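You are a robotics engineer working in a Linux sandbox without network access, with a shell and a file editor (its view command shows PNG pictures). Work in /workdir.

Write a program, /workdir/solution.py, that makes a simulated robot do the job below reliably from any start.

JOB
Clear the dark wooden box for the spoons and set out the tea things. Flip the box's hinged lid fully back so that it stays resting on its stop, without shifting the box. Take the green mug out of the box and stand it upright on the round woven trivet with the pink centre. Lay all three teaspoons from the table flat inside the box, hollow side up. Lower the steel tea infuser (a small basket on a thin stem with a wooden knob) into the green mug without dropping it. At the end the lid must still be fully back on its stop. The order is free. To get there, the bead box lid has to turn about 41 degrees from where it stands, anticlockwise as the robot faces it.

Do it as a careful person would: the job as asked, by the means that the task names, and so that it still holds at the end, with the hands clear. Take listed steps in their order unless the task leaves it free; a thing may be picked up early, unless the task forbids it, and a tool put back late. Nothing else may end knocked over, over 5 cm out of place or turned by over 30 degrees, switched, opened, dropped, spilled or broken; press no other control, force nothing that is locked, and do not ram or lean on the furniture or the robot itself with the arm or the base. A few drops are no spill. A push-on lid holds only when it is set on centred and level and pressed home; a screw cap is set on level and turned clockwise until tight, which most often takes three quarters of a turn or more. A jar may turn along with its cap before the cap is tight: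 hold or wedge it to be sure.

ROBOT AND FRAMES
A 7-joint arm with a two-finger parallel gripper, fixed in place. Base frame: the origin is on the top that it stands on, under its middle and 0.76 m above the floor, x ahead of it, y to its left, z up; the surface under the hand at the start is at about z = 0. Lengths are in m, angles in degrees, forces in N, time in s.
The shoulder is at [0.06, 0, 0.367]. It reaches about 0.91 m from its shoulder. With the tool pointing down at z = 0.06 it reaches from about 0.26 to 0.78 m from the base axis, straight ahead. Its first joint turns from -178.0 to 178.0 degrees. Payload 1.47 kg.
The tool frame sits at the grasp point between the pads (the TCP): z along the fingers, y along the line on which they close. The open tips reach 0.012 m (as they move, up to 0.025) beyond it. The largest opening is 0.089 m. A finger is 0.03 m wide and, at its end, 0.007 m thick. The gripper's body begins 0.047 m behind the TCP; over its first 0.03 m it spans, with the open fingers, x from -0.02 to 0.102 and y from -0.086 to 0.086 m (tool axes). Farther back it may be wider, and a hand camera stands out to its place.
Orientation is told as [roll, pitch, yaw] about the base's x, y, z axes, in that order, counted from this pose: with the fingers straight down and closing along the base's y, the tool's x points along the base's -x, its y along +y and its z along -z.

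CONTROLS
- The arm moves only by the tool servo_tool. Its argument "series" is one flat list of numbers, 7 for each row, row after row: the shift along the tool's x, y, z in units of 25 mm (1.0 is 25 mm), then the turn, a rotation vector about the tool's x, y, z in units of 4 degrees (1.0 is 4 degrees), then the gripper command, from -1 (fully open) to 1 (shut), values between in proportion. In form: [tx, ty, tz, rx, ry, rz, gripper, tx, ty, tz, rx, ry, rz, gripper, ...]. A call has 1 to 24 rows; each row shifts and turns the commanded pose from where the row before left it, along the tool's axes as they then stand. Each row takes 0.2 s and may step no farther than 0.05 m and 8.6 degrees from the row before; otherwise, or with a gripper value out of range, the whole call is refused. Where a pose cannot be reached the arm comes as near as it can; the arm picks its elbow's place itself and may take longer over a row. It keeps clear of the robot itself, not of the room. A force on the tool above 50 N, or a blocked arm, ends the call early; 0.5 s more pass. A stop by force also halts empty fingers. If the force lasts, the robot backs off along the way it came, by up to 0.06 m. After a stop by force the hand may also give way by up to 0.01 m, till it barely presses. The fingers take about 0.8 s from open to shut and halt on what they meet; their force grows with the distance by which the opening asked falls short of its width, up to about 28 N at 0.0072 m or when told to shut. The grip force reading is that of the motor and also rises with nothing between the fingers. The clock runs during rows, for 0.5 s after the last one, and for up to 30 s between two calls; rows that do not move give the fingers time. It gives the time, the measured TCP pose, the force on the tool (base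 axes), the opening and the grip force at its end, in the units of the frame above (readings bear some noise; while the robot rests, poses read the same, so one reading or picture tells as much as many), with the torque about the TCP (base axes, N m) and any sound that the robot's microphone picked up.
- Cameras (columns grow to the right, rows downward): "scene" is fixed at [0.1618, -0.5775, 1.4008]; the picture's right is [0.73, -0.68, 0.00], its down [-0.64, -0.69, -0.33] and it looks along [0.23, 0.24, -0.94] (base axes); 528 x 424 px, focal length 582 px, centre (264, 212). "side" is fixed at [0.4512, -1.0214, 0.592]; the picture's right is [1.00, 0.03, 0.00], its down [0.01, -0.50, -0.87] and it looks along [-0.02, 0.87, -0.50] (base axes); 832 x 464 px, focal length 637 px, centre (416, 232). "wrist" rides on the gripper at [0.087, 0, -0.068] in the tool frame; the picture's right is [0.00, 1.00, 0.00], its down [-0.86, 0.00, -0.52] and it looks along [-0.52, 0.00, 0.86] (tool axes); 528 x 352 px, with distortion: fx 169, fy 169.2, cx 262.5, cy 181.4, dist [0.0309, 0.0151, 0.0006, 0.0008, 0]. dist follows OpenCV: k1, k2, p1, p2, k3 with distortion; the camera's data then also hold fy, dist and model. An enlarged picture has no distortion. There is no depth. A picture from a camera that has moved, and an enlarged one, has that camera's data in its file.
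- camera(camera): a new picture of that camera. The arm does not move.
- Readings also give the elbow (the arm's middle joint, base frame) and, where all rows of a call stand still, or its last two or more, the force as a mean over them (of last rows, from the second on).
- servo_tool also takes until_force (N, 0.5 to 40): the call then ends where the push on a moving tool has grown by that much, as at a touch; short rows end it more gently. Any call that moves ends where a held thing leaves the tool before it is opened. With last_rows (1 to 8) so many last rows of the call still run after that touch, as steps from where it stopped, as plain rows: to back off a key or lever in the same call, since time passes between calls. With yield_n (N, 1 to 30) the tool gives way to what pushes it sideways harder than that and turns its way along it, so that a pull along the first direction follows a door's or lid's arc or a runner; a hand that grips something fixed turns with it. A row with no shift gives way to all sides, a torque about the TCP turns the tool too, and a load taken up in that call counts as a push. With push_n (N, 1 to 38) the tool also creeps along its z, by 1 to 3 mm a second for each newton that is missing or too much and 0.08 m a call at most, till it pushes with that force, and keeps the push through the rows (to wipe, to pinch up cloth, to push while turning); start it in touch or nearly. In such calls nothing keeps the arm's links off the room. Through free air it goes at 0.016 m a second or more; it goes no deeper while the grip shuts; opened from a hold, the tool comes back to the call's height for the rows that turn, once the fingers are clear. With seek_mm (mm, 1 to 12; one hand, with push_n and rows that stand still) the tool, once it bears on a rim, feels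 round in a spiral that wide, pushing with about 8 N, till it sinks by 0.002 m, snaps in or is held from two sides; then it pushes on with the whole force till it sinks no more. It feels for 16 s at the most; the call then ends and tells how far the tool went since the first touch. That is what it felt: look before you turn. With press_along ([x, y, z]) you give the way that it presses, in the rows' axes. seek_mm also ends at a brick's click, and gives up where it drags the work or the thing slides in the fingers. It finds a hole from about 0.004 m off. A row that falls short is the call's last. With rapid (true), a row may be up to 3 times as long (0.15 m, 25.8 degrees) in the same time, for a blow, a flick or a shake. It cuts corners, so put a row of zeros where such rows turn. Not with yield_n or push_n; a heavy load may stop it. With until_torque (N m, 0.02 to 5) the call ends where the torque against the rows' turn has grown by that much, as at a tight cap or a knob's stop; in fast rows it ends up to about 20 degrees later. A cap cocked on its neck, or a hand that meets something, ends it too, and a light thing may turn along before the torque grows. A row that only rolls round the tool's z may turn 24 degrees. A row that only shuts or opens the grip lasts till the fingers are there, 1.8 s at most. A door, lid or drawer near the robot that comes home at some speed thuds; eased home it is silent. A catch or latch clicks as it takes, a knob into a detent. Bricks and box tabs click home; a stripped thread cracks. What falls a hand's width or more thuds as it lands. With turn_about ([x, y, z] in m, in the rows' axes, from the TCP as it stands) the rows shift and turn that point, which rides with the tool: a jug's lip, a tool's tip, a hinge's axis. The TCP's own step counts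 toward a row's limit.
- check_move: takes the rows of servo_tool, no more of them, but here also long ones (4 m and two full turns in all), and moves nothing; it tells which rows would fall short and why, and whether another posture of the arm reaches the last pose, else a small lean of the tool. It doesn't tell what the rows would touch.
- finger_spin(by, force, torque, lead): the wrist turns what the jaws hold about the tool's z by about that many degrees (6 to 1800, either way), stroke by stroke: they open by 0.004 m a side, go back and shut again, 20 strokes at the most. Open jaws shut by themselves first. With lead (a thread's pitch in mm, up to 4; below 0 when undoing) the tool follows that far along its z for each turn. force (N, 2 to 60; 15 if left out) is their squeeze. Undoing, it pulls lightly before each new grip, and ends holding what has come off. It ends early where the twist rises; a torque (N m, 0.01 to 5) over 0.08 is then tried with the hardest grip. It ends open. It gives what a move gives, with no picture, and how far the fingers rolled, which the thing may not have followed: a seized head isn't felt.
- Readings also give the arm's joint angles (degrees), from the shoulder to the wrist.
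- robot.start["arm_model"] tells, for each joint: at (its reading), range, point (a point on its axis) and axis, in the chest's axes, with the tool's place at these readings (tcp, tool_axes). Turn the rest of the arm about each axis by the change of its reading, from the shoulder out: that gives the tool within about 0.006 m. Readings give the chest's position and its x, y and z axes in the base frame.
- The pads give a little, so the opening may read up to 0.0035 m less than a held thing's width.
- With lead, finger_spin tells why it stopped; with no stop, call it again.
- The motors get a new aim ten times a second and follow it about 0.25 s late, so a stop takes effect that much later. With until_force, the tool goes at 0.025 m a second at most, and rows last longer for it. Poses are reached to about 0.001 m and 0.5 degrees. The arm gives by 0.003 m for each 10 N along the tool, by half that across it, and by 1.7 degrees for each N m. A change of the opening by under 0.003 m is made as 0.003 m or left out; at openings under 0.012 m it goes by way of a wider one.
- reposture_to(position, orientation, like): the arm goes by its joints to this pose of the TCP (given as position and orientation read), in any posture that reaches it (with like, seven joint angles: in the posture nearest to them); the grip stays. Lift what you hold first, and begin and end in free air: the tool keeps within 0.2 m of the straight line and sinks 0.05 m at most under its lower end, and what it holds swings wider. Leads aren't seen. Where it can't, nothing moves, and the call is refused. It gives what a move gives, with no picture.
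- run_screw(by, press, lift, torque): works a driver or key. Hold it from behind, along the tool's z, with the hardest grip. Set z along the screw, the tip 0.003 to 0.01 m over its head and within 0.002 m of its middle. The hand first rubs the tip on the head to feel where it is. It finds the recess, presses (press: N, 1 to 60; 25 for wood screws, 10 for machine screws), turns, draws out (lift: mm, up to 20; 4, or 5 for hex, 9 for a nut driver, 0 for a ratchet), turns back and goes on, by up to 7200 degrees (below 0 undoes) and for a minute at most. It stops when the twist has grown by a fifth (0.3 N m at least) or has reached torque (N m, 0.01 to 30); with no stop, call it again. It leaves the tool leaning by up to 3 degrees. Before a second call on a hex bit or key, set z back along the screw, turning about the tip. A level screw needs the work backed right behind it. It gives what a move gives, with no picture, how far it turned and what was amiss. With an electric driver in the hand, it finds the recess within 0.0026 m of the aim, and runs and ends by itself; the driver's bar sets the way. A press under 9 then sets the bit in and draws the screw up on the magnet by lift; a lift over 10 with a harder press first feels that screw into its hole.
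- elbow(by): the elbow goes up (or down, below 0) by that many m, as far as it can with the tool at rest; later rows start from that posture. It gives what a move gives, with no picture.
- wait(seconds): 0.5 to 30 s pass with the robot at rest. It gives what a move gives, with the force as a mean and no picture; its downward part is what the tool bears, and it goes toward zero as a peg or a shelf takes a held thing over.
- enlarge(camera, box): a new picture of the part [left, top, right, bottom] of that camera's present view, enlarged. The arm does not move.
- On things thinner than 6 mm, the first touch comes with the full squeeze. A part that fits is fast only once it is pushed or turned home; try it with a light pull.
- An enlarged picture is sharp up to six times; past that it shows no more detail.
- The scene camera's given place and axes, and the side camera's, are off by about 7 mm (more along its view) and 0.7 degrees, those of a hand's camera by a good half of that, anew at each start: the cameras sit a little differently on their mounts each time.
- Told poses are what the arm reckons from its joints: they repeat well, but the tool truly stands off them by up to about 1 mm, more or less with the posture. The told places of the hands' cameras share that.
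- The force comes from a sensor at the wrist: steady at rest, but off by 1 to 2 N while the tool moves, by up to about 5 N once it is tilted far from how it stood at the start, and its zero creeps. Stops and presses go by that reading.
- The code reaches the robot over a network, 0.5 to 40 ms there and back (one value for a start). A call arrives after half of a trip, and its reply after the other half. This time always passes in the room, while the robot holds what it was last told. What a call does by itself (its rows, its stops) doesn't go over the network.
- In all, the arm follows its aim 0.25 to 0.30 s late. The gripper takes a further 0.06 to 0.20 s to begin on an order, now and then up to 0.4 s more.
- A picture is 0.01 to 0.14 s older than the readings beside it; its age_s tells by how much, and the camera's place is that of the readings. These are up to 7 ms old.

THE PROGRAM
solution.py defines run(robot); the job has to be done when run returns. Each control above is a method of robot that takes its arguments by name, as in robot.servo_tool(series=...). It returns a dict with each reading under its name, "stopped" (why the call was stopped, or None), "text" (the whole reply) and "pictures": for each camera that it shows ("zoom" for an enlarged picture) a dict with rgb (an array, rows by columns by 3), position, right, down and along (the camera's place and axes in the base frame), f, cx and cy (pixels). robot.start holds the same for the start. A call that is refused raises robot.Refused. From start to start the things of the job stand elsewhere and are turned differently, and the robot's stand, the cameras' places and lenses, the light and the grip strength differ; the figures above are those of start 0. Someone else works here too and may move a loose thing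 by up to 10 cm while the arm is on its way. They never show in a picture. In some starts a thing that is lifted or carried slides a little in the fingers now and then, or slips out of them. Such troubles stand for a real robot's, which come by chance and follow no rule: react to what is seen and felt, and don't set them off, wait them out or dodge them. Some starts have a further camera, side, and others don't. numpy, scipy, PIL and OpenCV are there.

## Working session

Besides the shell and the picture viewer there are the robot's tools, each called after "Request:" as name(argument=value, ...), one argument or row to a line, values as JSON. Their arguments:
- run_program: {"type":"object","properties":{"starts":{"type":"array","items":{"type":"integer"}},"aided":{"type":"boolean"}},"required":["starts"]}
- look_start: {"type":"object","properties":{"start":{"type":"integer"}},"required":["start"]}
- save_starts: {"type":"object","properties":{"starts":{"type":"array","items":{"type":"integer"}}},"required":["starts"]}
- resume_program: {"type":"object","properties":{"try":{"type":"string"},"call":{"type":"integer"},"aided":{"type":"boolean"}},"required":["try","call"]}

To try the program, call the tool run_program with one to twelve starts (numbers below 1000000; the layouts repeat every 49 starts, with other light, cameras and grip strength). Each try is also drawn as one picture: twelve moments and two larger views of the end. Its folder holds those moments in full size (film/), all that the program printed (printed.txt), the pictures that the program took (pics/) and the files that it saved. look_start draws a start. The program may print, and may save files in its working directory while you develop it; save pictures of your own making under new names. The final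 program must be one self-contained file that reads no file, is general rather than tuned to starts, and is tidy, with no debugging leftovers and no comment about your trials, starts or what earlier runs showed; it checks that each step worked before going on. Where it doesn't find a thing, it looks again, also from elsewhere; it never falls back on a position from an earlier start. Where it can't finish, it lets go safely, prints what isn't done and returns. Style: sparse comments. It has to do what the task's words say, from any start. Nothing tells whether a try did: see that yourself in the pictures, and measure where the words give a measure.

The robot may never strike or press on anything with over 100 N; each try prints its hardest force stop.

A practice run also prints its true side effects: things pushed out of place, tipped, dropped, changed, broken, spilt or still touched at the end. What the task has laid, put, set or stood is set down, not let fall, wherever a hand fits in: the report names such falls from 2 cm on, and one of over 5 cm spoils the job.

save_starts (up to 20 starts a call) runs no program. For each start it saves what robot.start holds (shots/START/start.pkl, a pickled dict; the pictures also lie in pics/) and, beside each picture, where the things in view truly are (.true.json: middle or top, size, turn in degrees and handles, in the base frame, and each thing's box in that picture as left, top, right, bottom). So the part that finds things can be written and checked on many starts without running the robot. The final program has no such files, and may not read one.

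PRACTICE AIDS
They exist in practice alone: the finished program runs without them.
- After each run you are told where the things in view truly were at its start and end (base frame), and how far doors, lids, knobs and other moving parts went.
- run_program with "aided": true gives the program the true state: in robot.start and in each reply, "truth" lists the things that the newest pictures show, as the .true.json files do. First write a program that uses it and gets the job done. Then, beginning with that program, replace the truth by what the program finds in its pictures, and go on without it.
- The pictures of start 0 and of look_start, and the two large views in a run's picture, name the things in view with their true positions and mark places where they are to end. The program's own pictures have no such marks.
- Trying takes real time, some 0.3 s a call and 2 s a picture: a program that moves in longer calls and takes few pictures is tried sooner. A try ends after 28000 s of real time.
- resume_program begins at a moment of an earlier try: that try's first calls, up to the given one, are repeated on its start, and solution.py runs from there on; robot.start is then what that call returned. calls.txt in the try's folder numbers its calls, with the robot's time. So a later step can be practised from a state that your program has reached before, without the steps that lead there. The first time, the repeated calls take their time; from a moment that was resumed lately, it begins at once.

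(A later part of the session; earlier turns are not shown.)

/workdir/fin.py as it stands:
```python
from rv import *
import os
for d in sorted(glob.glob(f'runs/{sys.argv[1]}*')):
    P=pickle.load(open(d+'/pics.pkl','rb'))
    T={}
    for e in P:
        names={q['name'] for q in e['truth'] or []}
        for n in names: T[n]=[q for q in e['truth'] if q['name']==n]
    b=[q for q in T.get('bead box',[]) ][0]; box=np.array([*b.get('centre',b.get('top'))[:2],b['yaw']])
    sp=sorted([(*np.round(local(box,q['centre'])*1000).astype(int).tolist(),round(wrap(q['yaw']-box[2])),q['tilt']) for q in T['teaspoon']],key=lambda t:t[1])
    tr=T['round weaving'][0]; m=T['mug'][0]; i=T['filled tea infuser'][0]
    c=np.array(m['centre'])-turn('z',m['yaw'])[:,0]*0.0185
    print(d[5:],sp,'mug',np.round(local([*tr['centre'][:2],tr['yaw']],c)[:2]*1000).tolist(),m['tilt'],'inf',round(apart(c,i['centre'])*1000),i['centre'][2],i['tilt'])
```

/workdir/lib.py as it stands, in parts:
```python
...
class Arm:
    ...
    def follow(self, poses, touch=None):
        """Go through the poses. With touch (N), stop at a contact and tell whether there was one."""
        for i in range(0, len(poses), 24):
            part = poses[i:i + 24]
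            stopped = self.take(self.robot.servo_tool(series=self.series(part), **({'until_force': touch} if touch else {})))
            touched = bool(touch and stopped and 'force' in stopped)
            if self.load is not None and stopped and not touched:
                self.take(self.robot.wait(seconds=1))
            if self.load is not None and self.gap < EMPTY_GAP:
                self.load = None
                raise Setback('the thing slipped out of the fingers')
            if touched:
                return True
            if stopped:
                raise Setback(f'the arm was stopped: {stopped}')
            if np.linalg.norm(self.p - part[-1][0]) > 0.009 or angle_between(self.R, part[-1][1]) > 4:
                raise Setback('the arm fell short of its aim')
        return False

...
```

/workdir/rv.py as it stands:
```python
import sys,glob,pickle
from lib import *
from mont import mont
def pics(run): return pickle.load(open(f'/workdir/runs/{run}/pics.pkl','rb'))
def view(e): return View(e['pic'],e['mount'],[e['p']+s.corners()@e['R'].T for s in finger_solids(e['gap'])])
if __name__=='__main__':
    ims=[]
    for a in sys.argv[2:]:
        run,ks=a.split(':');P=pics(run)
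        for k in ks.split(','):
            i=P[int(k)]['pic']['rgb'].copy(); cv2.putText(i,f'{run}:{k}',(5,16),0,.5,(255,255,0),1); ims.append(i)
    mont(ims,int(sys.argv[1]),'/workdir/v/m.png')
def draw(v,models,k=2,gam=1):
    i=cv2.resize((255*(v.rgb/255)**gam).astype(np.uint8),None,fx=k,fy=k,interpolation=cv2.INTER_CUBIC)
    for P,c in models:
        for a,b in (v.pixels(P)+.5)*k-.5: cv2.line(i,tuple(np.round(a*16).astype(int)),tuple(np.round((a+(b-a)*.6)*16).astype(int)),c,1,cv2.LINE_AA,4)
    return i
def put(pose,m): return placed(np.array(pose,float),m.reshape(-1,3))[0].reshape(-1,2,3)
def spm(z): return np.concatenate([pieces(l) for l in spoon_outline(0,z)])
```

Request:
run_program(
  starts=[33,41,21,48,18,34,35,36,22,32,47,6],
  aided=true,
)

```text
start 33: the program ran to its end; ended at 367 s after 226 calls; force stops 0; side effects: none; picture: runs/014_start33/film.png
truly, at the start (base frame, m): bead box lid middle [0.7, 0.105, 0.124], turned to 58.6 degrees (shut 0.0, open 100.0); mug middle [0.698, 0.075, 0.054], turned 0.0 degrees; round weaving middle [0.437, 0.336, 0.021], turned 0.0 degrees; teaspoon middle [0.403, 0.109, 0.007], turned -123.0 degrees; bead box top [0.7, 0.07, 0.006], turned 0.0 degrees; teaspoon middle [0.393, -0.072, 0.007], turned 134.0 degrees; teaspoon middle [0.59, 0.174, 0.007], turned 6.0 degrees; filled tea infuser middle [0.699, 0.209, 0.07], turned -91.0 degrees
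truly, at the end (base frame, m): bead box lid middle [0.7, 0.159, 0.132], turned to 100.0 degrees (shut 0.0, open 100.0); mug middle [0.458, 0.343, 0.07], turned 0.0 degrees; round weaving middle [0.437, 0.336, 0.019], turned 0.0 degrees; teaspoon middle [0.68, 0.089, 0.013], turned 179.0 degrees; bead box top [0.7, 0.07, 0.006], turned 0.0 degrees; teaspoon middle [0.724, 0.061, 0.013], turned -179.0 degrees; teaspoon middle [0.679, 0.037, 0.013], turned -180.0 degrees; filled tea infuser middle [0.439, 0.342, 0.099], turned -67.0 degrees; bead box middle [0.7, 0.07, 0.028], turned 0.0 degrees; count key middle [0.81, 0.189, 0.02], slid to -0.0 (shut 0.0, open 0.003); row counter middle [0.81, 0.205, 0.01], turned 0.0 degrees; red clear key middle [0.825, 0.223, 0.02], slid to -0.0 (shut 0.0, open 0.003); ten-centimetre embroidery hoop middle [0.545, 0.312, 0.005], turned 159.0 degrees; ten-centimetre embroidery hoop outer ring middle [0.546, 0.316, 0.005], turned 159.0 degrees; smallest embroidery hoop middle [0.648, 0.344, 0.014], turned 100.0 degrees; smallest embroidery hoop outer ring middle [0.652, 0.345, 0.014], turned 100.0 degrees
truly, parts that move: bead box lid turns from 0 (shut) to 100 (open) degrees: 58.6 at the start, 58.6 to 100 on the way, 100 at the end; tea bag tag turns from -35 (shut) to 35 (open) degrees: 1.2 at the start, 0.2 to 1.4 on the way, 0.2 at the end; count key slides from 0 (shut) to 3 (open) mm: -0 at the start, -0 to -0 on the way, -0 at the end; smallest embroidery hoop screw turns from 0 (shut) to 360 (open) degrees: 0 at the start, 0 to 0 on the way, 0 at the end; ten-centimetre embroidery hoop screw turns from 0 (shut) to 360 (open) degrees: 0 at the start, 0 to 0 on the way, 0 at the end; red clear key slides from 0 (shut) to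 3 (open) mm: -0 at the start, -0 to -0 on the way, -0 at the end
All done.
clock 366.8 real 2092 cpu 32

start 41: the program ran to its end; ended at 359 s after 226 calls; force stops 0; side effects: none; picture: runs/014_start41/film.png
truly, at the start (base frame, m): bead box lid middle [0.7, 0.105, 0.124], turned to 58.6 degrees (shut 0.0, open 100.0); mug middle [0.698, 0.075, 0.054], turned 0.0 degrees; round weaving middle [0.437, 0.336, 0.021], turned 0.0 degrees; teaspoon middle [0.52, -0.074, 0.007], turned 22.0 degrees; bead box top [0.7, 0.07, 0.006], turned 0.0 degrees; teaspoon middle [0.227, 0.002, 0.007], turned -133.0 degrees; teaspoon middle [0.563, 0.185, 0.007], turned -3.0 degrees; filled tea infuser middle [0.748, 0.302, 0.07], turned -137.0 degrees; thick speckled yarn middle [0.304, 0.26, 0.007]; slate yarn middle [0.309, 0.271, 0.003]; short speckled yarn middle [0.323, 0.284, 0.005]; charcoal yarn middle [0.309, 0.277, 0.004]; long speckled yarn middle [0.311, 0.286, 0.006]; blue-grey yarn middle [0.284, 0.286, 0.005]; ten-centimetre embroidery hoop middle [0.545, 0.312, 0.005], turned 159.0 degrees; ten-centimetre embroidery hoop outer ring middle [0.546, 0.316, 0.005], turned 159.0 degrees
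truly, at the end (base frame, m): bead box lid middle [0.7, 0.159, 0.132], turned to 100.0 degrees (shut 0.0, open 100.0); mug middle [0.453, 0.346, 0.07], turned 1.0 degrees; round weaving middle [0.438, 0.338, 0.019], turned -1.0 degrees; teaspoon middle [0.722, 0.038, 0.013], turned -1.0 degrees; bead box top [0.7, 0.07, 0.006], turned 0.0 degrees; teaspoon middle [0.681, 0.087, 0.013], turned 179.0 degrees; teaspoon middle [0.578, 0.198, 0.007], turned 25.0 degrees; filled tea infuser middle [0.433, 0.347, 0.099], turned -178.0 degrees; bead box middle [0.7, 0.07, 0.028], turned 0.0 degrees; row counter middle [0.81, 0.205, 0.01], turned 0.0 degrees; ten-centimetre embroidery hoop middle [0.545, 0.312, 0.005], turned 159.0 degrees; ten-centimetre embroidery hoop outer ring middle [0.546, 0.316, 0.005], turned 159.0 degrees; smallest embroidery hoop middle [0.648, 0.344, 0.014], turned 100.0 degrees; smallest embroidery hoop outer ring middle [0.652, 0.345, 0.014], turned 100.0 degrees; plain bamboo ring middle [0.646, 0.346, 0.005], turned 0.0 degrees; smallest embroidery hoop screw middle [0.695, 0.359, 0.014], turned to 0.0 degrees (shut 0.0, open 360.0)
truly, parts that move: bead box lid turns from 0 (shut) to 100 (open) degrees: 58.6 at the start, 58.6 to 100 on the way, 100 at the end; tea bag tag turns from -35 (shut) to 35 (open) degrees: 1.2 at the start, -1 to 1.2 on the way, -0.1 at the end; smallest embroidery hoop screw turns from 0 (shut) to 360 (open) degrees: 0 at the start, 0 to 0 on the way, 0 at the end; ten-centimetre embroidery hoop screw turns from 0 (shut) to 360 (open) degrees: 0 at the start, 0 to 0 on the way, 0 at the end; count key slides from 0 (shut) to 3 (open) mm: -0 at the start, -0 to -0 on the way, -0 at the end; red clear key slides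 from 0 (shut) to 3 (open) mm: -0 at the start, -0 to -0 on the way, -0 at the end
lay spoon 3 in the box: the grip missed
lay spoon 3 in the box: the grip missed
lay spoon 3 in the box: the thing slipped out of the fingers
lay spoon 3 in the box: the grip missed
lay spoon 3 in the box: the grip missed
Not done: only 2 spoons are in the box
clock 358.9 real 2373 cpu 28

start 21: the program ran to its end; ended at 377 s after 236 calls; force stops 0; side effects: none; picture: runs/014_start21/film.png
truly, at the start (base frame, m): bead box lid middle [0.65, 0.105, 0.124], turned to 58.6 degrees (shut 0.0, open 100.0); mug middle [0.648, 0.075, 0.054], turned 0.0 degrees; round weaving middle [0.387, 0.336, 0.021], turned 0.0 degrees; teaspoon middle [0.333, 0.07, 0.007], turned 26.0 degrees; teaspoon middle [0.294, -0.07, 0.007], turned 118.0 degrees; teaspoon middle [0.599, 0.173, 0.007], turned -176.0 degrees; filled tea infuser middle [0.807, 0.317, 0.07], turned -139.0 degrees; bead box middle [0.65, 0.07, 0.028], turned 0.0 degrees
truly, at the end (base frame, m): bead box lid middle [0.65, 0.159, 0.132], turned to 100.0 degrees (shut 0.0, open 100.0); mug middle [0.41, 0.344, 0.07], turned -2.0 degrees; round weaving middle [0.388, 0.339, 0.019], turned -2.0 degrees; teaspoon middle [0.675, 0.062, 0.013], turned 0.0 degrees; bead box top [0.65, 0.07, 0.006], turned 0.0 degrees; teaspoon middle [0.633, 0.088, 0.013], turned 180.0 degrees; teaspoon middle [0.629, 0.037, 0.013], turned 179.0 degrees; filled tea infuser middle [0.389, 0.347, 0.099], turned -177.0 degrees; bead box middle [0.65, 0.07, 0.028], turned 0.0 degrees; count key middle [0.76, 0.189, 0.02], slid to -0.0 (shut 0.0, open 0.003); row counter middle [0.76, 0.205, 0.01], turned 0.0 degrees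; ten-centimetre embroidery hoop middle [0.495, 0.311, 0.005], turned 158.0 degrees; ten-centimetre embroidery hoop outer ring middle [0.496, 0.316, 0.005], turned 158.0 degrees; smallest embroidery hoop middle [0.598, 0.344, 0.014], turned 100.0 degrees; smallest embroidery hoop outer ring middle [0.602, 0.345, 0.014], turned 100.0 degrees; plain bamboo ring middle [0.596, 0.346, 0.005], turned 0.0 degrees
truly, parts that move: bead box lid turns from 0 (shut) to 100 (open) degrees: 58.6 at the start, 58.6 to 100 on the way, 100 at the end; tea bag tag turns from -35 (shut) to 35 (open) degrees: 1.2 at the start, 0.1 to 1.2 on the way, 0.1 at the end; count key slides from 0 (shut) to 3 (open) mm: -0 at the start, -0 to -0 on the way, -0 at the end; red clear key slides from 0 (shut) to 3 (open) mm: -0 at the start, -0 to -0 on the way, -0 at the end; smallest embroidery hoop screw turns from 0 (shut) to 360 (open) degrees: 0 at the start, 0 to 0 on the way, 0 at the end; ten-centimetre embroidery hoop screw turns from 0 (shut) to 360 (open) degrees: 0 at the start, 0 to 0 on the way, 0 at the end
lay a spoon clear of the lid: the grip missed
lay a spoon clear of the lid: the grip missed
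All done.
clock 376.9 real 2206 cpu 39

start 48: the program ran to its end; ended at 327 s after 204 calls; force stops 0; side effects: none; picture: runs/014_start48/film.png
truly, at the start (base frame, m): bead box lid middle [0.7, 0.105, 0.124], turned to 58.6 degrees (shut 0.0, open 100.0); mug middle [0.698, 0.075, 0.054], turned 0.0 degrees; round weaving middle [0.437, 0.336, 0.021], turned 0.0 degrees; teaspoon middle [0.474, -0.075, 0.007], turned -179.0 degrees; teaspoon middle [0.248, -0.048, 0.007], turned 34.0 degrees; teaspoon middle [0.624, 0.198, 0.007], turned 178.0 degrees; filled tea infuser middle [0.747, 0.451, 0.07], turned 6.0 degrees; thick speckled yarn middle [0.304, 0.26, 0.007]; slate yarn middle [0.309, 0.271, 0.003]; short speckled yarn middle [0.323, 0.284, 0.005]; charcoal yarn middle [0.309, 0.277, 0.004]; long speckled yarn middle [0.311, 0.286, 0.006]; blue-grey yarn middle [0.284, 0.286, 0.005]; tea bag tag middle [0.302, 0.418, 0.063], turned to 1.2 degrees (shut -35.0, open 35.0)
truly, at the end (base frame, m): bead box lid middle [0.7, 0.159, 0.132], turned to 100.0 degrees (shut 0.0, open 100.0); mug middle [0.457, 0.344, 0.07], turned 0.0 degrees; round weaving middle [0.438, 0.336, 0.019], turned 0.0 degrees; teaspoon middle [0.68, 0.09, 0.013], turned 179.0 degrees; bead box top [0.7, 0.07, 0.006], turned 0.0 degrees; teaspoon middle [0.679, 0.062, 0.013], turned 0.0 degrees; teaspoon middle [0.681, 0.038, 0.013], turned 179.0 degrees; filled tea infuser middle [0.437, 0.345, 0.1], turned -45.0 degrees; bead box middle [0.7, 0.07, 0.028], turned 0.0 degrees; count key middle [0.81, 0.189, 0.02], slid to -0.0 (shut 0.0, open 0.003); row counter middle [0.81, 0.205, 0.01], turned 0.0 degrees; ten-centimetre embroidery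 hoop middle [0.545, 0.311, 0.005], turned 159.0 degrees; ten-centimetre embroidery hoop outer ring middle [0.547, 0.315, 0.005], turned 159.0 degrees; smallest embroidery hoop middle [0.648, 0.344, 0.014], turned 100.0 degrees; smallest embroidery hoop outer ring middle [0.652, 0.345, 0.014], turned 100.0 degrees; plain bamboo ring middle [0.646, 0.346, 0.005], turned 0.0 degrees
truly, parts that move: bead box lid turns from 0 (shut) to 100 (open) degrees: 58.6 at the start, 58.6 to 100 on the way, 100 at the end; tea bag tag turns from -35 (shut) to 35 (open) degrees: 1.2 at the start, -1.4 to 1.2 on the way, -1.4 at the end; count key slides from 0 (shut) to 3 (open) mm: -0 at the start, -0 to -0 on the way, -0 at the end; smallest embroidery hoop screw turns from 0 (shut) to 360 (open) degrees: 0 at the start, 0 to 0 on the way, 0 at the end; ten-centimetre embroidery hoop screw turns from 0 (shut) to 360 (open) degrees: 0 at the start, 0 to 0 on the way, 0 at the end; red clear key slides from 0 (shut) to 3 (open) mm: -0 at the start, -0 to -0 on the way, -0 at the end
All done.
clock 327.2 real 520 cpu 28

start 18: the program ran to its end; ended at 277 s after 174 calls; force stops 0; side effects: none; picture: runs/014_start18/film.png
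truly, at the start (base frame, m): bead box lid middle [0.7, 0.105, 0.124], turned to 58.6 degrees (shut 0.0, open 100.0); mug middle [0.698, 0.075, 0.054], turned 0.0 degrees; round weaving middle [0.437, 0.336, 0.021], turned 0.0 degrees; teaspoon middle [0.607, -0.095, 0.007], turned 163.0 degrees; bead box top [0.7, 0.07, 0.006], turned 0.0 degrees; teaspoon middle [0.266, -0.083, 0.007], turned 83.0 degrees; teaspoon middle [0.498, 0.147, 0.007], turned -30.0 degrees; filled tea infuser middle [0.679, 0.45, 0.07], turned 94.0 degrees; tea bag tag middle [0.302, 0.418, 0.063], turned to 1.2 degrees (shut -35.0, open 35.0); cream mug middle [0.332, 0.444, 0.061], turned 0.0 degrees; coral yarn ball middle [0.558, 0.422, 0.056], turned 0.0 degrees; amber jar candle middle [0.471, 0.484, 0.044], turned -11.0 degrees; short speckled yarn middle [0.323, 0.284, 0.005]; fringed mug rug middle [0.354, 0.431, 0.005], turned 41.0 degrees; long speckled yarn middle [0.311, 0.286, 0.006]; charcoal yarn middle [0.309, 0.277, 0.004]
truly, at the end (base frame, m): bead box lid middle [0.7, 0.159, 0.132], turned to 100.0 degrees (shut 0.0, open 100.0); mug middle [0.456, 0.343, 0.07], turned 0.0 degrees; round weaving middle [0.438, 0.337, 0.019], turned -1.0 degrees; teaspoon middle [0.677, 0.037, 0.013], turned 179.0 degrees; bead box top [0.7, 0.07, 0.006], turned 0.0 degrees; teaspoon middle [0.708, 0.063, 0.013], turned -180.0 degrees; teaspoon middle [0.676, 0.087, 0.013], turned 179.0 degrees; filled tea infuser middle [0.436, 0.343, 0.099], turned 40.0 degrees; bead box middle [0.7, 0.07, 0.028], turned 0.0 degrees; count key middle [0.81, 0.189, 0.02], slid to -0.0 (shut 0.0, open 0.003); row counter middle [0.81, 0.205, 0.01], turned 0.0 degrees; ten-centimetre embroidery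 hoop middle [0.545, 0.312, 0.005], turned 159.0 degrees; ten-centimetre embroidery hoop outer ring middle [0.546, 0.316, 0.005], turned 159.0 degrees; smallest embroidery hoop middle [0.648, 0.344, 0.014], turned 100.0 degrees; smallest embroidery hoop outer ring middle [0.652, 0.345, 0.014], turned 100.0 degrees; plain bamboo ring middle [0.646, 0.346, 0.005], turned 0.0 degrees
truly, parts that move: bead box lid turns from 0 (shut) to 100 (open) degrees: 58.6 at the start, 58.6 to 100 on the way, 100 at the end; tea bag tag turns from -35 (shut) to 35 (open) degrees: 1.2 at the start, 0 to 1.2 on the way, 0.1 at the end; smallest embroidery hoop screw turns from 0 (shut) to 360 (open) degrees: 0 at the start, 0 to 0 on the way, 0 at the end; ten-centimetre embroidery hoop screw turns from 0 (shut) to 360 (open) degrees: 0 at the start, 0 to 0 on the way, 0 at the end; count key slides from 0 (shut) to 3 (open) mm: -0 at the start, -0 to -0 on the way, -0 at the end; red clear key slides from 0 (shut) to 3 (open) mm: -0 at the start, -0 to -0 on the way, -0 at the end
All done.
clock 276.9 real 1955 cpu 27

start 34: the program ran to its end; ended at 350 s after 218 calls; force stops 0; side effects: teaspoon tipped; picture: runs/014_start34/film.png
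truly, at the start (base frame, m): bead box lid middle [0.7, 0.105, 0.124], turned to 58.6 degrees (shut 0.0, open 100.0); mug middle [0.698, 0.075, 0.054], turned 0.0 degrees; round weaving middle [0.437, 0.336, 0.021], turned 0.0 degrees; teaspoon middle [0.266, -0.057, 0.007], turned -161.0 degrees; bead box top [0.7, 0.07, 0.006], turned 0.0 degrees; teaspoon middle [0.212, 0.067, 0.007], turned -84.0 degrees; teaspoon middle [0.455, 0.139, 0.007], turned 114.0 degrees; filled tea infuser middle [0.68, 0.217, 0.07], turned -26.0 degrees
truly, at the end (base frame, m): bead box lid middle [0.7, 0.159, 0.132], turned to 100.0 degrees (shut 0.0, open 100.0); mug middle [0.456, 0.342, 0.07], turned 0.0 degrees; round weaving middle [0.437, 0.336, 0.019], turned 0.0 degrees; teaspoon middle [0.718, 0.065, 0.013], turned -179.0 degrees; bead box top [0.7, 0.07, 0.006], turned 0.0 degrees; teaspoon middle [0.725, 0.038, 0.014], turned -1.0 degrees; teaspoon middle [0.677, 0.088, 0.013], turned 180.0 degrees; filled tea infuser middle [0.437, 0.344, 0.099], turned -3.0 degrees; bead box middle [0.7, 0.07, 0.028], turned 0.0 degrees; count key middle [0.81, 0.189, 0.02], slid to -0.0 (shut 0.0, open 0.003); row counter middle [0.81, 0.205, 0.01], turned 0.0 degrees; red clear key middle [0.825, 0.223, 0.02], slid to -0.0 (shut 0.0, open 0.003); ten-centimetre embroidery hoop middle [0.545, 0.312, 0.005], turned 159.0 degrees; ten-centimetre embroidery hoop outer ring middle [0.546, 0.316, 0.005], turned 159.0 degrees; smallest embroidery hoop middle [0.648, 0.344, 0.014], turned 100.0 degrees; smallest embroidery hoop outer ring middle [0.652, 0.345, 0.014], turned 100.0 degrees
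truly, parts that move: bead box lid turns from 0 (shut) to 100 (open) degrees: 58.6 at the start, 58.6 to 100 on the way, 100 at the end; tea bag tag turns from -35 (shut) to 35 (open) degrees: 1.2 at the start, -0.5 to 1.2 on the way, -0.1 at the end; count key slides from 0 (shut) to 3 (open) mm: -0 at the start, -0 to -0 on the way, -0 at the end; smallest embroidery hoop screw turns from 0 (shut) to 360 (open) degrees: 0 at the start, 0 to 0 on the way, 0 at the end; ten-centimetre embroidery hoop screw turns from 0 (shut) to 360 (open) degrees: 0 at the start, 0 to 0 on the way, 0 at the end; red clear key slides from 0 (shut) to 3 (open) mm: -0 at the start, -0 to -0 on the way, -0 at the end
lay spoon 1 in the box: the thing slipped out of the fingers
All done.
clock 350.2 real 2255 cpu 29

start 35: the program ran to its end; ended at 371 s after 233 calls; force stops 0; side effects: none; picture: runs/014_start35/film.png
truly, at the start (base frame, m): bead box lid middle [0.7, 0.105, 0.124], turned to 58.6 degrees (shut 0.0, open 100.0); mug middle [0.698, 0.075, 0.054], turned 0.0 degrees; round weaving middle [0.437, 0.336, 0.021], turned 0.0 degrees; teaspoon middle [0.368, 0.051, 0.007], turned -172.0 degrees; bead box top [0.7, 0.07, 0.006], turned 0.0 degrees; teaspoon middle [0.193, 0.098, 0.007], turned -59.0 degrees; teaspoon middle [0.448, 0.206, 0.007], turned 179.0 degrees; filled tea infuser middle [0.774, 0.44, 0.07], turned 120.0 degrees; thick speckled yarn middle [0.304, 0.26, 0.007]; slate yarn middle [0.309, 0.271, 0.003]; short speckled yarn middle [0.323, 0.284, 0.005]; charcoal yarn middle [0.309, 0.277, 0.004]; long speckled yarn middle [0.311, 0.286, 0.006]; blue-grey yarn middle [0.284, 0.286, 0.005]; ten-centimetre embroidery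 hoop middle [0.545, 0.312, 0.005], turned 159.0 degrees; ten-centimetre embroidery hoop outer ring middle [0.546, 0.316, 0.005], turned 159.0 degrees
truly, at the end (base frame, m): bead box lid middle [0.7, 0.159, 0.132], turned to 100.0 degrees (shut 0.0, open 100.0); mug middle [0.455, 0.343, 0.07], turned 0.0 degrees; round weaving middle [0.438, 0.337, 0.019], turned -1.0 degrees; teaspoon middle [0.678, 0.036, 0.013], turned 179.0 degrees; bead box top [0.7, 0.07, 0.006], turned 0.0 degrees; teaspoon middle [0.681, 0.087, 0.013], turned 179.0 degrees; teaspoon middle [0.721, 0.062, 0.013], turned 179.0 degrees; filled tea infuser middle [0.434, 0.346, 0.099], turned 72.0 degrees; bead box middle [0.7, 0.07, 0.028], turned 0.0 degrees; count key middle [0.81, 0.189, 0.02], slid to -0.0 (shut 0.0, open 0.003); row counter middle [0.81, 0.205, 0.01], turned 0.0 degrees; red clear key middle [0.825, 0.223, 0.02], slid to -0.0 (shut 0.0, open 0.003); ten-centimetre embroidery hoop middle [0.545, 0.312, 0.005], turned 159.0 degrees; ten-centimetre embroidery hoop outer ring middle [0.546, 0.316, 0.005], turned 159.0 degrees; smallest embroidery hoop middle [0.648, 0.344, 0.014], turned 100.0 degrees; smallest embroidery hoop outer ring middle [0.652, 0.345, 0.014], turned 100.0 degrees
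truly, parts that move: bead box lid turns from 0 (shut) to 100 (open) degrees: 58.6 at the start, 58.6 to 100 on the way, 100 at the end; tea bag tag turns from -35 (shut) to 35 (open) degrees: 1.2 at the start, 0.1 to 1.2 on the way, 0.1 at the end; count key slides from 0 (shut) to 3 (open) mm: -0 at the start, -0 to -0 on the way, -0 at the end; smallest embroidery hoop screw turns from 0 (shut) to 360 (open) degrees: 0 at the start, 0 to 0 on the way, 0 at the end; ten-centimetre embroidery hoop screw turns from 0 (shut) to 360 (open) degrees: 0 at the start, 0 to 0 on the way, 0 at the end; red clear key slides from 0 (shut) to 3 (open) mm: -0 at the start, -0 to -0 on the way, -0 at the end
lower the infuser into the mug: the mug was not seen
All done.
clock 370.8 real 2507 cpu 29

start 36: the program ran to its end; ended at 405 s after 254 calls; force stops 0; side effects: none; picture: runs/014_start36/film.png
truly, at the start (base frame, m): bead box lid middle [0.7, 0.105, 0.124], turned to 58.6 degrees (shut 0.0, open 100.0); mug middle [0.698, 0.075, 0.054], turned 0.0 degrees; round weaving middle [0.437, 0.336, 0.021], turned 0.0 degrees; teaspoon middle [0.455, -0.065, 0.007], turned 115.0 degrees; bead box top [0.7, 0.07, 0.006], turned 0.0 degrees; teaspoon middle [0.309, 0.012, 0.007], turned -64.0 degrees; teaspoon middle [0.545, 0.1, 0.007], turned -76.0 degrees; filled tea infuser middle [0.819, 0.31, 0.07], turned -168.0 degrees
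truly, at the end (base frame, m): bead box lid middle [0.7, 0.159, 0.132], turned to 100.0 degrees (shut 0.0, open 100.0); mug middle [0.454, 0.344, 0.07], turned 1.0 degrees; round weaving middle [0.437, 0.336, 0.019], turned 0.0 degrees; teaspoon middle [0.679, 0.039, 0.013], turned 179.0 degrees; bead box top [0.7, 0.07, 0.006], turned 0.0 degrees; teaspoon middle [0.725, 0.088, 0.013], turned 0.0 degrees; teaspoon middle [0.686, 0.063, 0.013], turned 0.0 degrees; filled tea infuser middle [0.435, 0.342, 0.099], turned 152.0 degrees; bead box middle [0.7, 0.07, 0.028], turned 0.0 degrees; count key middle [0.81, 0.189, 0.02], slid to -0.0 (shut 0.0, open 0.003); row counter middle [0.81, 0.205, 0.01], turned 0.0 degrees; red clear key middle [0.825, 0.223, 0.02], slid to -0.0 (shut 0.0, open 0.003); ten-centimetre embroidery hoop middle [0.545, 0.312, 0.005], turned 159.0 degrees; ten-centimetre embroidery hoop outer ring middle [0.546, 0.316, 0.005], turned 159.0 degrees; smallest embroidery hoop middle [0.648, 0.344, 0.014], turned 100.0 degrees; smallest embroidery hoop outer ring middle [0.652, 0.345, 0.014], turned 100.0 degrees
truly, parts that move: bead box lid turns from 0 (shut) to 100 (open) degrees: 58.6 at the start, 58.6 to 100 on the way, 100 at the end; tea bag tag turns from -35 (shut) to 35 (open) degrees: 1.2 at the start, -2.4 to 1.2 on the way, -0.2 at the end; count key slides from 0 (shut) to 3 (open) mm: -0 at the start, -0 to -0 on the way, -0 at the end; smallest embroidery hoop screw turns from 0 (shut) to 360 (open) degrees: 0 at the start, 0 to 0 on the way, 0 at the end; ten-centimetre embroidery hoop screw turns from 0 (shut) to 360 (open) degrees: 0 at the start, 0 to 0 on the way, 0 at the end; red clear key slides from 0 (shut) to 3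 (open) mm: -0 at the start, -0 to -0 on the way, -0 at the end
lay spoon 2 in the box: the grip missed
lower the infuser into the mug: the mug was not seen
All done.
clock 405.1 real 2633 cpu 31

start 22: the program ran to its end; ended at 287 s after 174 calls; force stops 0; side effects: none; picture: runs/014_start22/film.png
truly, at the start (base frame, m): bead box lid middle [0.65, 0.105, 0.124], turned to 58.6 degrees (shut 0.0, open 100.0); mug middle [0.648, 0.075, 0.054], turned 0.0 degrees; round weaving middle [0.387, 0.336, 0.021], turned 0.0 degrees; teaspoon middle [0.473, -0.075, 0.007], turned -7.0 degrees; teaspoon middle [0.242, -0.104, 0.007], turned 27.0 degrees; teaspoon middle [0.441, 0.19, 0.007], turned 161.0 degrees; filled tea infuser middle [0.703, 0.369, 0.07], turned 93.0 degrees; bead box middle [0.65, 0.07, 0.028], turned 0.0 degrees; tapestry needle middle [0.263, 0.215, 0.001], turned -90.0 degrees; thick speckled yarn middle [0.254, 0.26, 0.007]; ten-centimetre embroidery hoop middle [0.495, 0.312, 0.005], turned 159.0 degrees; ten-centimetre embroidery hoop outer ring middle [0.496, 0.316, 0.005], turned 159.0 degrees; slate yarn middle [0.259, 0.271, 0.003]
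truly, at the end (base frame, m): bead box lid middle [0.65, 0.159, 0.132], turned to 100.0 degrees (shut 0.0, open 100.0); mug middle [0.41, 0.342, 0.07], turned 0.0 degrees; round weaving middle [0.387, 0.336, 0.019], turned 0.0 degrees; teaspoon middle [0.672, 0.036, 0.013], turned 0.0 degrees; bead box top [0.65, 0.07, 0.006], turned 0.0 degrees; teaspoon middle [0.671, 0.087, 0.013], turned -1.0 degrees; teaspoon middle [0.637, 0.063, 0.013], turned 0.0 degrees; filled tea infuser middle [0.39, 0.342, 0.099], turned 49.0 degrees; bead box middle [0.65, 0.07, 0.028], turned 0.0 degrees; count key middle [0.76, 0.189, 0.02], slid to -0.0 (shut 0.0, open 0.003); row counter middle [0.76, 0.205, 0.01], turned 0.0 degrees; ten-centimetre embroidery hoop middle [0.495, 0.312, 0.005], turned 159.0 degrees; ten-centimetre embroidery hoop outer ring middle [0.496, 0.316, 0.005], turned 159.0 degrees; smallest embroidery hoop middle [0.598, 0.344, 0.014], turned 100.0 degrees; smallest embroidery hoop outer ring middle [0.602, 0.345, 0.014], turned 100.0 degrees; plain bamboo ring middle [0.596, 0.346, 0.005], turned 0.0 degrees
truly, parts that move: bead box lid turns from 0 (shut) to 100 (open) degrees: 58.6 at the start, 58.6 to 100 on the way, 100 at the end; tea bag tag turns from -35 (shut) to 35 (open) degrees: 1.2 at the start, 0.1 to 1.2 on the way, 0.1 at the end; count key slides from 0 (shut) to 3 (open) mm: -0 at the start, -0 to -0 on the way, -0 at the end; red clear key slides from 0 (shut) to 3 (open) mm: -0 at the start, -0 to -0 on the way, -0 at the end; smallest embroidery hoop screw turns from 0 (shut) to 360 (open) degrees: 0 at the start, 0 to 0 on the way, 0 at the end; ten-centimetre embroidery hoop screw turns from 0 (shut) to 360 (open) degrees: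 0 at the start, 0 to 0 on the way, 0 at the end
All done.
clock 286.6 real 1996 cpu 29

start 32: the program ran to its end; ended at 323 s after 199 calls; force stops 0; side effects: none; picture: runs/014_start32/film.png
truly, at the start (base frame, m): bead box lid middle [0.7, 0.105, 0.124], turned to 58.6 degrees (shut 0.0, open 100.0); mug middle [0.698, 0.075, 0.054], turned 0.0 degrees; round weaving middle [0.437, 0.336, 0.021], turned 0.0 degrees; teaspoon middle [0.304, 0.045, 0.007], turned 36.0 degrees; bead box top [0.7, 0.07, 0.006], turned 0.0 degrees; teaspoon middle [0.452, -0.084, 0.007], turned -140.0 degrees; teaspoon middle [0.481, 0.095, 0.007], turned 173.0 degrees; filled tea infuser middle [0.752, 0.327, 0.07], turned -116.0 degrees; tea bag tag middle [0.302, 0.418, 0.063], turned to 1.2 degrees (shut -35.0, open 35.0); cream mug middle [0.332, 0.444, 0.061], turned 0.0 degrees; long speckled yarn middle [0.311, 0.286, 0.006]; short speckled yarn middle [0.323, 0.284, 0.005]; thick speckled yarn middle [0.304, 0.26, 0.007]; charcoal yarn middle [0.309, 0.277, 0.004]; slate yarn middle [0.309, 0.271, 0.003]; blue-grey yarn middle [0.284, 0.286, 0.005]
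truly, at the end (base frame, m): bead box lid middle [0.7, 0.159, 0.132], turned to 100.0 degrees (shut 0.0, open 100.0); mug middle [0.456, 0.344, 0.07], turned 2.0 degrees; round weaving middle [0.437, 0.337, 0.019], turned 0.0 degrees; teaspoon middle [0.679, 0.062, 0.013], turned 0.0 degrees; bead box top [0.7, 0.07, 0.006], turned 0.0 degrees; teaspoon middle [0.678, 0.037, 0.013], turned 180.0 degrees; teaspoon middle [0.722, 0.089, 0.013], turned 1.0 degrees; filled tea infuser middle [0.436, 0.345, 0.099], turned -159.0 degrees; bead box middle [0.7, 0.07, 0.028], turned 0.0 degrees; row counter middle [0.81, 0.205, 0.01], turned 0.0 degrees; ten-centimetre embroidery hoop middle [0.545, 0.312, 0.005], turned 159.0 degrees; ten-centimetre embroidery hoop outer ring middle [0.547, 0.316, 0.005], turned 159.0 degrees; smallest embroidery hoop middle [0.648, 0.344, 0.014], turned 100.0 degrees; smallest embroidery hoop outer ring middle [0.652, 0.345, 0.014], turned 100.0 degrees; plain bamboo ring middle [0.646, 0.346, 0.005], turned 0.0 degrees; smallest embroidery hoop screw middle [0.695, 0.359, 0.014], turned to 0.0 degrees (shut 0.0, open 360.0)
truly, parts that move: bead box lid turns from 0 (shut) to 100 (open) degrees: 58.6 at the start, 58.6 to 100 on the way, 100 at the end; tea bag tag turns from -35 (shut) to 35 (open) degrees: 1.2 at the start, 0.2 to 1.6 on the way, 0.2 at the end; count key slides from 0 (shut) to 3 (open) mm: -0 at the start, -0 to -0 on the way, -0 at the end; smallest embroidery hoop screw turns from 0 (shut) to 360 (open) degrees: 0 at the start, 0 to 0 on the way, 0 at the end; ten-centimetre embroidery hoop screw turns from 0 (shut) to 360 (open) degrees: 0 at the start, 0 to 0 on the way, 0 at the end; red clear key slides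 from 0 (shut) to 3 (open) mm: -0 at the start, -0 to -0 on the way, -0 at the end
lay spoon 2 in the box: the grip missed
All done.
clock 322.7 real 2328 cpu 28

start 47: the program ran to its end; ended at 361 s after 227 calls; force stops 0; side effects: none; picture: runs/014_start47/film.png
truly, at the start (base frame, m): bead box lid middle [0.7, 0.105, 0.124], turned to 58.6 degrees (shut 0.0, open 100.0); mug middle [0.698, 0.075, 0.054], turned 0.0 degrees; round weaving middle [0.437, 0.336, 0.021], turned 0.0 degrees; teaspoon middle [0.506, 0.064, 0.007], turned 28.0 degrees; teaspoon middle [0.263, -0.024, 0.007], turned -147.0 degrees; teaspoon middle [0.491, 0.166, 0.007], turned -179.0 degrees; filled tea infuser middle [0.643, 0.197, 0.07], turned -1.0 degrees
truly, at the end (base frame, m): bead box lid middle [0.7, 0.159, 0.132], turned to 100.0 degrees (shut 0.0, open 100.0); mug middle [0.459, 0.342, 0.07], turned 1.0 degrees; round weaving middle [0.438, 0.337, 0.019], turned -1.0 degrees; teaspoon middle [0.725, 0.088, 0.013], turned 0.0 degrees; bead box top [0.7, 0.07, 0.006], turned 0.0 degrees; teaspoon middle [0.702, 0.062, 0.013], turned 179.0 degrees; teaspoon middle [0.678, 0.036, 0.013], turned 180.0 degrees; filled tea infuser middle [0.441, 0.342, 0.099], turned 22.0 degrees; bead box middle [0.7, 0.07, 0.028], turned 0.0 degrees; row counter middle [0.81, 0.205, 0.01], turned 0.0 degrees; ten-centimetre embroidery hoop middle [0.545, 0.312, 0.005], turned 159.0 degrees; ten-centimetre embroidery hoop outer ring middle [0.547, 0.316, 0.005], turned 159.0 degrees; smallest embroidery hoop middle [0.648, 0.344, 0.014], turned 100.0 degrees; smallest embroidery hoop outer ring middle [0.652, 0.345, 0.014], turned 100.0 degrees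; plain bamboo ring middle [0.646, 0.346, 0.005], turned 0.0 degrees; smallest embroidery hoop screw middle [0.695, 0.359, 0.014], turned to 0.0 degrees (shut 0.0, open 360.0)
truly, parts that move: bead box lid turns from 0 (shut) to 100 (open) degrees: 58.6 at the start, 58.6 to 100 on the way, 100 at the end; tea bag tag turns from -35 (shut) to 35 (open) degrees: 1.2 at the start, -0.5 to 1.2 on the way, -0.1 at the end; count key slides from 0 (shut) to 3 (open) mm: -0 at the start, -0 to -0 on the way, -0 at the end; smallest embroidery hoop screw turns from 0 (shut) to 360 (open) degrees: 0 at the start, 0 to 0 on the way, 0 at the end; ten-centimetre embroidery hoop screw turns from 0 (shut) to 360 (open) degrees: 0 at the start, 0 to 0 on the way, 0 at the end; red clear key slides from 0 (shut) to 3 (open) mm: -0 at the start, -0 to -0 on the way, -0 at the end
All done.
clock 360.8 real 2177 cpu 32

start 6: the program ran to its end; ended at 310 s after 195 calls; force stops 0; side effects: none; picture: runs/014_start6/film.png
truly, at the start (base frame, m): bead box lid middle [0.7, 0.105, 0.124], turned to 58.6 degrees (shut 0.0, open 100.0); mug middle [0.698, 0.075, 0.054], turned 0.0 degrees; round weaving middle [0.437, 0.336, 0.021], turned 0.0 degrees; teaspoon middle [0.487, -0.1, 0.007], turned -169.0 degrees; bead box top [0.7, 0.07, 0.006], turned 0.0 degrees; teaspoon middle [0.292, -0.082, 0.007], turned 114.0 degrees; teaspoon middle [0.447, 0.102, 0.007], turned -179.0 degrees; filled tea infuser middle [0.723, 0.217, 0.07], turned 28.0 degrees; bead box middle [0.7, 0.07, 0.028], turned 0.0 degrees; thick speckled yarn middle [0.304, 0.26, 0.007]; ten-centimetre embroidery hoop middle [0.545, 0.312, 0.005], turned 159.0 degrees;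 ten-centimetre embroidery hoop outer ring middle [0.546, 0.316, 0.005], turned 159.0 degrees; slate yarn middle [0.309, 0.271, 0.003]; short speckled yarn middle [0.323, 0.284, 0.005]
truly, at the end (base frame, m): bead box lid middle [0.7, 0.159, 0.132], turned to 100.0 degrees (shut 0.0, open 100.0); mug middle [0.455, 0.342, 0.07], turned 1.0 degrees; round weaving middle [0.437, 0.337, 0.019], turned 0.0 degrees; teaspoon middle [0.678, 0.036, 0.013], turned -180.0 degrees; bead box top [0.7, 0.07, 0.006], turned 0.0 degrees; teaspoon middle [0.679, 0.088, 0.013], turned 179.0 degrees; teaspoon middle [0.716, 0.062, 0.013], turned 180.0 degrees; filled tea infuser middle [0.437, 0.347, 0.099], turned 52.0 degrees; bead box middle [0.7, 0.07, 0.028], turned 0.0 degrees; count key middle [0.81, 0.189, 0.02], slid to -0.0 (shut 0.0, open 0.003); row counter middle [0.81, 0.205, 0.01], turned 0.0 degrees; red clear key middle [0.825, 0.223, 0.02], slid to -0.0 (shut 0.0, open 0.003); ten-centimetre embroidery hoop middle [0.545, 0.312, 0.005], turned 159.0 degrees; ten-centimetre embroidery hoop outer ring middle [0.546, 0.316, 0.005], turned 159.0 degrees; smallest embroidery hoop middle [0.648, 0.344, 0.014], turned 100.0 degrees; smallest embroidery hoop outer ring middle [0.652, 0.345, 0.014], turned 100.0 degrees
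truly, parts that move: bead box lid turns from 0 (shut) to 100 (open) degrees: 58.6 at the start, 58.6 to 100 on the way, 100 at the end; tea bag tag turns from -35 (shut) to 35 (open) degrees: 1.2 at the start, 0 to 1.2 on the way, 0 at the end; count key slides from 0 (shut) to 3 (open) mm: -0 at the start, -0 to -0 on the way, -0 at the end; smallest embroidery hoop screw turns from 0 (shut) to 360 (open) degrees: 0 at the start, 0 to 0 on the way, 0 at the end; ten-centimetre embroidery hoop screw turns from 0 (shut) to 360 (open) degrees: 0 at the start, 0 to 0 on the way, 0 at the end; red clear key slides from 0 (shut) to 3 (open) mm: -0 at the start, -0 to -0 on the way, -0 at the end
All done.
clock 310.4 real 2019 cpu 30
```

```bash
cd /workdir && python fin.py 014 | cut -c1-150; n=$(grep -n -m1 '!!' runs/014_start34/log.txt | cut -d: -f1); sed -n "$((n-16)),$((n+40))p" runs/014_start34/log.txt | grep -v "EXTRA\|check_move" | sed 's/servo_tool/s/; s/, /,/g; s/ q \[[^]]*\]//' | cut -c1-200
```

```text
014_start18 [(-23, -33, 13, 179, 5), (8, -7, 13, -180, 0), (-24, 17, 13, 179, 13)] mug [-1.0, 6.0] 1 inf 2 0.099 1
014_start21 [(-21, -33, 13, 179, 5), (25, -8, 13, 0, 0), (-17, 18, 13, -180, 0)] mug [3.0, 6.0] 1 inf 3 0.099 1
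014_start22 [(22, -34, 13, 0, 0), (-13, -7, 13, 0, 0), (21, 17, 13, -1, 5)] mug [4.0, 6.0] 1 inf 1 0.099 1
014_start32 [(-22, -33, 13, -180, 5), (-21, -8, 13, 0, 0), (22, 19, 13, 1, 5)] mug [1.0, 6.0] 1 inf 2 0.099 1
014_start33 [(-21, -33, 13, -180, 0), (24, -9, 13, -179, 0), (-20, 19, 13, 179, 0)] mug [3.0, 7.0] 1 inf 1 0.099 1
014_start34 [(25, -32, 14, -1, 176), (18, -5, 13, -179, 0), (-23, 18, 13, -180, 0)] mug [1.0, 6.0] 1 inf 2 0.099 1
014_start35 [(-22, -34, 13, 179, 0), (21, -8, 13, 179, 5), (-19, 17, 13, 179, 5)] mug [-2.0, 6.0] 1 inf 4 0.099 1
014_start36 [(-21, -31, 13, 179, 5), (-14, -7, 13, 0, 5), (25, 18, 13, 0, 5)] mug [-1.0, 8.0] 1 inf 2 0.099 1
014_start41 [(22, -32, 13, -1, 0), (-19, 17, 13, 179, 13), (-122, 128, 7, 25, 18)] mug [-4.0, 8.0] 1 inf 2 0.099 1
014_start47 [(-22, -34, 13, -180, 5), (2, -8, 13, 179, 5), (25, 18, 13, 0, 5)] mug [2.0, 5.0] 1 inf 1 0.099 1
014_start48 [(-19, -32, 13, 179, 5), (-21, -8, 13, 0, 0), (-20, 20, 13, 179, 5)] mug [1.0, 8.0] 1 inf 2 0.1 1
014_start6 [(-22, -34, 13, -180, 5), (16, -8, 13, -180, 0), (-21, 18, 13, 179, 0)] mug [-0.0, 5.0] 1 inf 5 0.099 1
 154.1 #101   = find_spoons [[[0.2119,0.0661,-86.3099] 1.014] [[0.2654,-0.0566,-159.8099] 0.963] [[0.0924,0.0721,-76.8099] 0.322] [[0.2876,0.2403,112.5] 0.263] [[0.2605,0.0941,-163.0537] 0.258]]
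 154.1 #102 > pick
 156.3 #103   . s 2  [0.3083,0.1072,0.3008] [0.0,-0.1,-156.6] F [0.0,-0.1,0.1] [0.01,0.01,0.0] gap 0.0305    18.7s
 160.3 #104   . s 17  [0.2252,0.0752,0.1086] [-7.8,-0.1,-86.0] F [-0.4,-0.1,0.5] [0.0,-0.07,0.01] gap 0.0305    46.6s
 160.3 #105   look 25
 165.0 #106   . s 15 4 [0.2152,0.075,0.0356] [-8.2,0.2,-86.4] F [0.0,0.1,0.5] [-0.02,-0.01,0.01] gap 0.0305    44.3s
 166.1 #107   . s 3 4 [0.2144,0.0741,0.0303] [-7.8,-0.1,-86.5] F [0.2,0.2,0.4] [-0.03,0.02,0.01] gap 0.0305    11.8s
 167.5 #108   . s 2  [0.2144,0.0741,0.0305] [-7.8,0.0,-86.5] F [0.4,0.0,1.1] [0.04,0.04,-0.01] gap 0.0067    11.8s
 169.2 #109   . s 6  [0.2253,0.0748,0.1095] [-8.1,0.1,-86.0] F [-0.1,0.0,-0.3] [0.0,-0.01,0.0] gap 0.006    15.6s
 169.2 #109 > park_spoon
 171.9 #110   . s 10  [0.4022,0.0833,0.1085] [-8.1,-0.2,-68.0] F [0.0,0.0,-0.2] [0.0,0.0,0.01] gap 0.006    23.7s
 171.9 #110 > set_down
 175.2 #111   . s 14 2.5 [0.3935,0.0791,0.0404] [-7.8,0.1,-68.0] F [-0.1,-0.1,0.1] [0.01,-0.02,0.0] gap 0.006    30.8s
 176.3 #112   . s 16 2.5 [0.3931,0.0795,0.0362] [-7.8,0.1,-68.0] F [-0.1,0.0,0.2] [0.0,-0.02,0.0] gap 0.0 stopped in row 5: the held thing left the tool; the commanded pose is now the measured one   1
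 177.8 #113   . wait 0  [0.393,0.0795,0.0362] [-7.8,0.1,-68.0] F [0.2,0.1,0.1] [-0.02,0.02,0.0] gap 0.0    12.7s
 177.8 #113 !! the thing slipped out of the fingers
 177.8 #113 > recover
 179.2 #114   . s 2  [0.393,0.0795,0.0362] [-7.8,0.1,-68.0] F [0.0,0.0,0.1] [0.0,0.01,0.0] gap 0.014    13.6s
 180.7 #115   . s 5  [0.4006,0.0818,0.0961] [-7.7,0.1,-68.0] F [0.0,0.1,0.0] [-0.02,0.0,0.0] gap 0.014    16.9s
 180.7 #115 > move_spoon
 182.9 #116   . s 8  [0.4007,0.0825,0.2998] [-0.1,0.1,-67.9] F [0.1,0.1,-0.1] [-0.02,0.02,0.0] gap 0.014    23.0s
 184.7 #117   . s 2  [0.4008,0.0823,0.2995] [-0.1,0.1,-67.9] F [0.1,-0.1,-0.5] [0.01,0.02,0.0] gap 0.0887    19.2s
 186.8 #118   . reposture_to 0  [0.3931,0.0792,0.2993] [-0.1,-0.1,-166.7] F [0.0,-0.7,-0.1] [0.09,0.0,-0.01] gap 0.0887    22.8s
 187.6 #119   . s 1  [0.3931,0.0797,0.3002] [0.0,0.0,-166.6] F [-0.1,-0.3,0.0] [0.04,-0.01,0.0] gap 0.0887    7.0s
 187.6 #120   T teaspoon (0.404,0.078,0.008) -60.0 176  [-0.003,0.019]
 187.6 #120   look 26
 187.6 #120   = find_spoons [[[0.2623,-0.058,-160.8719] 0.959] [[0.4538,0.1412,114.6818] 0.933] [[0.4025,0.0812,-58.6818] 0.855] [[0.3913,0.2357,-1.4835] 0.408] [[0.3324,0.0277,176.6281] 0.104]]
 187.6 #120 > level_spoon
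 187.6 #121   = level_spoon False
 187.6 #122 > pick
 189.6 #123   . s 2  [0.3931,0.0797,0.3006] [0.0,0.0,-166.6] F [-0.1,-0.1,0.3] [0.01,-0.01,0.0] gap 0.0295    15.3s
 193.4 #124   . s 16  [0.399,0.088,0.1078] [0.1,0.3,121.5] F [-0.4,0.1,0.1] [-0.02,-0.06,0.0] gap 0.0295    37.6s
 193.4 #125   look 27
 197.0 #126   . s 15 4 [0.3984,0.0886,0.0342] [-0.3,0.0,121.6] F [-0.3,0.0,-0.1] [-0.01,-0.04,0.0] gap 0.0295    33.5s
 198.3 #127   . s 4 4 [0.3984,0.0875,0.0283] [-0.3,0.0,121.1] F [-0.3,0.2,0.1] [-0.03,-0.04,0.0] gap 0.0295    12.4s
 199.8 #128   . s 2  [0.3985,0.0873,0.0282] [0.0,-0.5,121.1] F [-0.3,0.1,0.4] [-0.01,-0.04,-0.01] gap 0.0073    14.8s
 201.6 #129   . s 6  [0.3975,0.0894,0.1083] [0.2,0.4,121.2] F [0.0,-0.2,-0.6] [0.04,0.01,0.0] gap 0.0073    16.6s
 201.6 #129 > lay_in_box
 206.4 #130   . s 17  [0.7145,0.0419,0.1146] [2.7,0.1,-179.9] F [-0.5,0.3,-0.5] [-0.04,-0.07,0.0] gap 0.0073    44.7s
 206.4 #131   T teaspoon (0.725,0.041,0.095) 0.0 178  [0.085,0.105]
 206.4 #131   look 28
 206.4 #131   = fit_box [[0.6994,0.0707,0.269] 0.451]
 207.7 #132   . s 1  [0.7134,0.0427,0.1096] [3.2,-0.1,-180.0] F [-0.4,-0.1,-0.3] [0.02,-0.05,0.0] gap 0.0073    11.5s
 207.7 #132 > set_down
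 211.0 #133   . s 14 2.5 [0.7127,0.0395,0.045] [3.2,-0.1,-180.0] F [-0.5,-0.1,-0.4] [0.02,-0.06,0.01] gap 0.0073    32.5s
 214.3 #134   . s 16 2.5 [0.7142,0.0391,0.0336] [2.9,0.4,-180.0] F [-0.1,-0.2,0.4] [0.01,0.02,0.0] gap 0.0073 stopped in row 14: the force on the tool changed by as much as was asked; the commanded po
 215.4 #135   . s 2  [0.7142,0.0391,0.0336] [2.9,0.4,-180.0] F [-0.1,-0.1,-0.2] [0.02,-0.01,0.0] gap 0.0127    11.6s
 218.2 #136   . s 11  [0.7142,0.0426,0.1146] [3.2,0.0,-180.0] F [-0.3,0.1,0.2] [0.0,-0.04,0.0] gap 0.0127    26.2s
 220.2 #137   . s 7  [0.7145,0.0425,0.3001] [-0.2,0.1,-179.9] F [-0.2,0.0,-0.1] [0.0,-0.02,0.0] gap 0.0127    19.7s
 221.9 #138   . s 2  [0.7139,0.0418,0.3006] [-0.2,0.0,-179.9] F [-0.3,0.1,-0.1] [-0.02,-0.05,0.0] gap 0.0885    19.0s
 223.1 #139   . reposture_to 0  [0.6496,0.0207,0.3001] [0.1,0.1,180.0] F [0.0,-0.1,0.0] [0.02,0.0,0.0] gap 0.0885    11.3s
 223.9 #140   . s 1  [0.6498,0.0206,0.3002] [0.1,-0.1,180.0] F [-0.1,0.0,-0.3] [0.0,-0.01,0.0] gap 0.0885    6.0s
 223.9 #141   T teaspoon (0.725,0.038,0.014) -1.0 176  [0.003,0.025]
 223.9 #141   look 29
```

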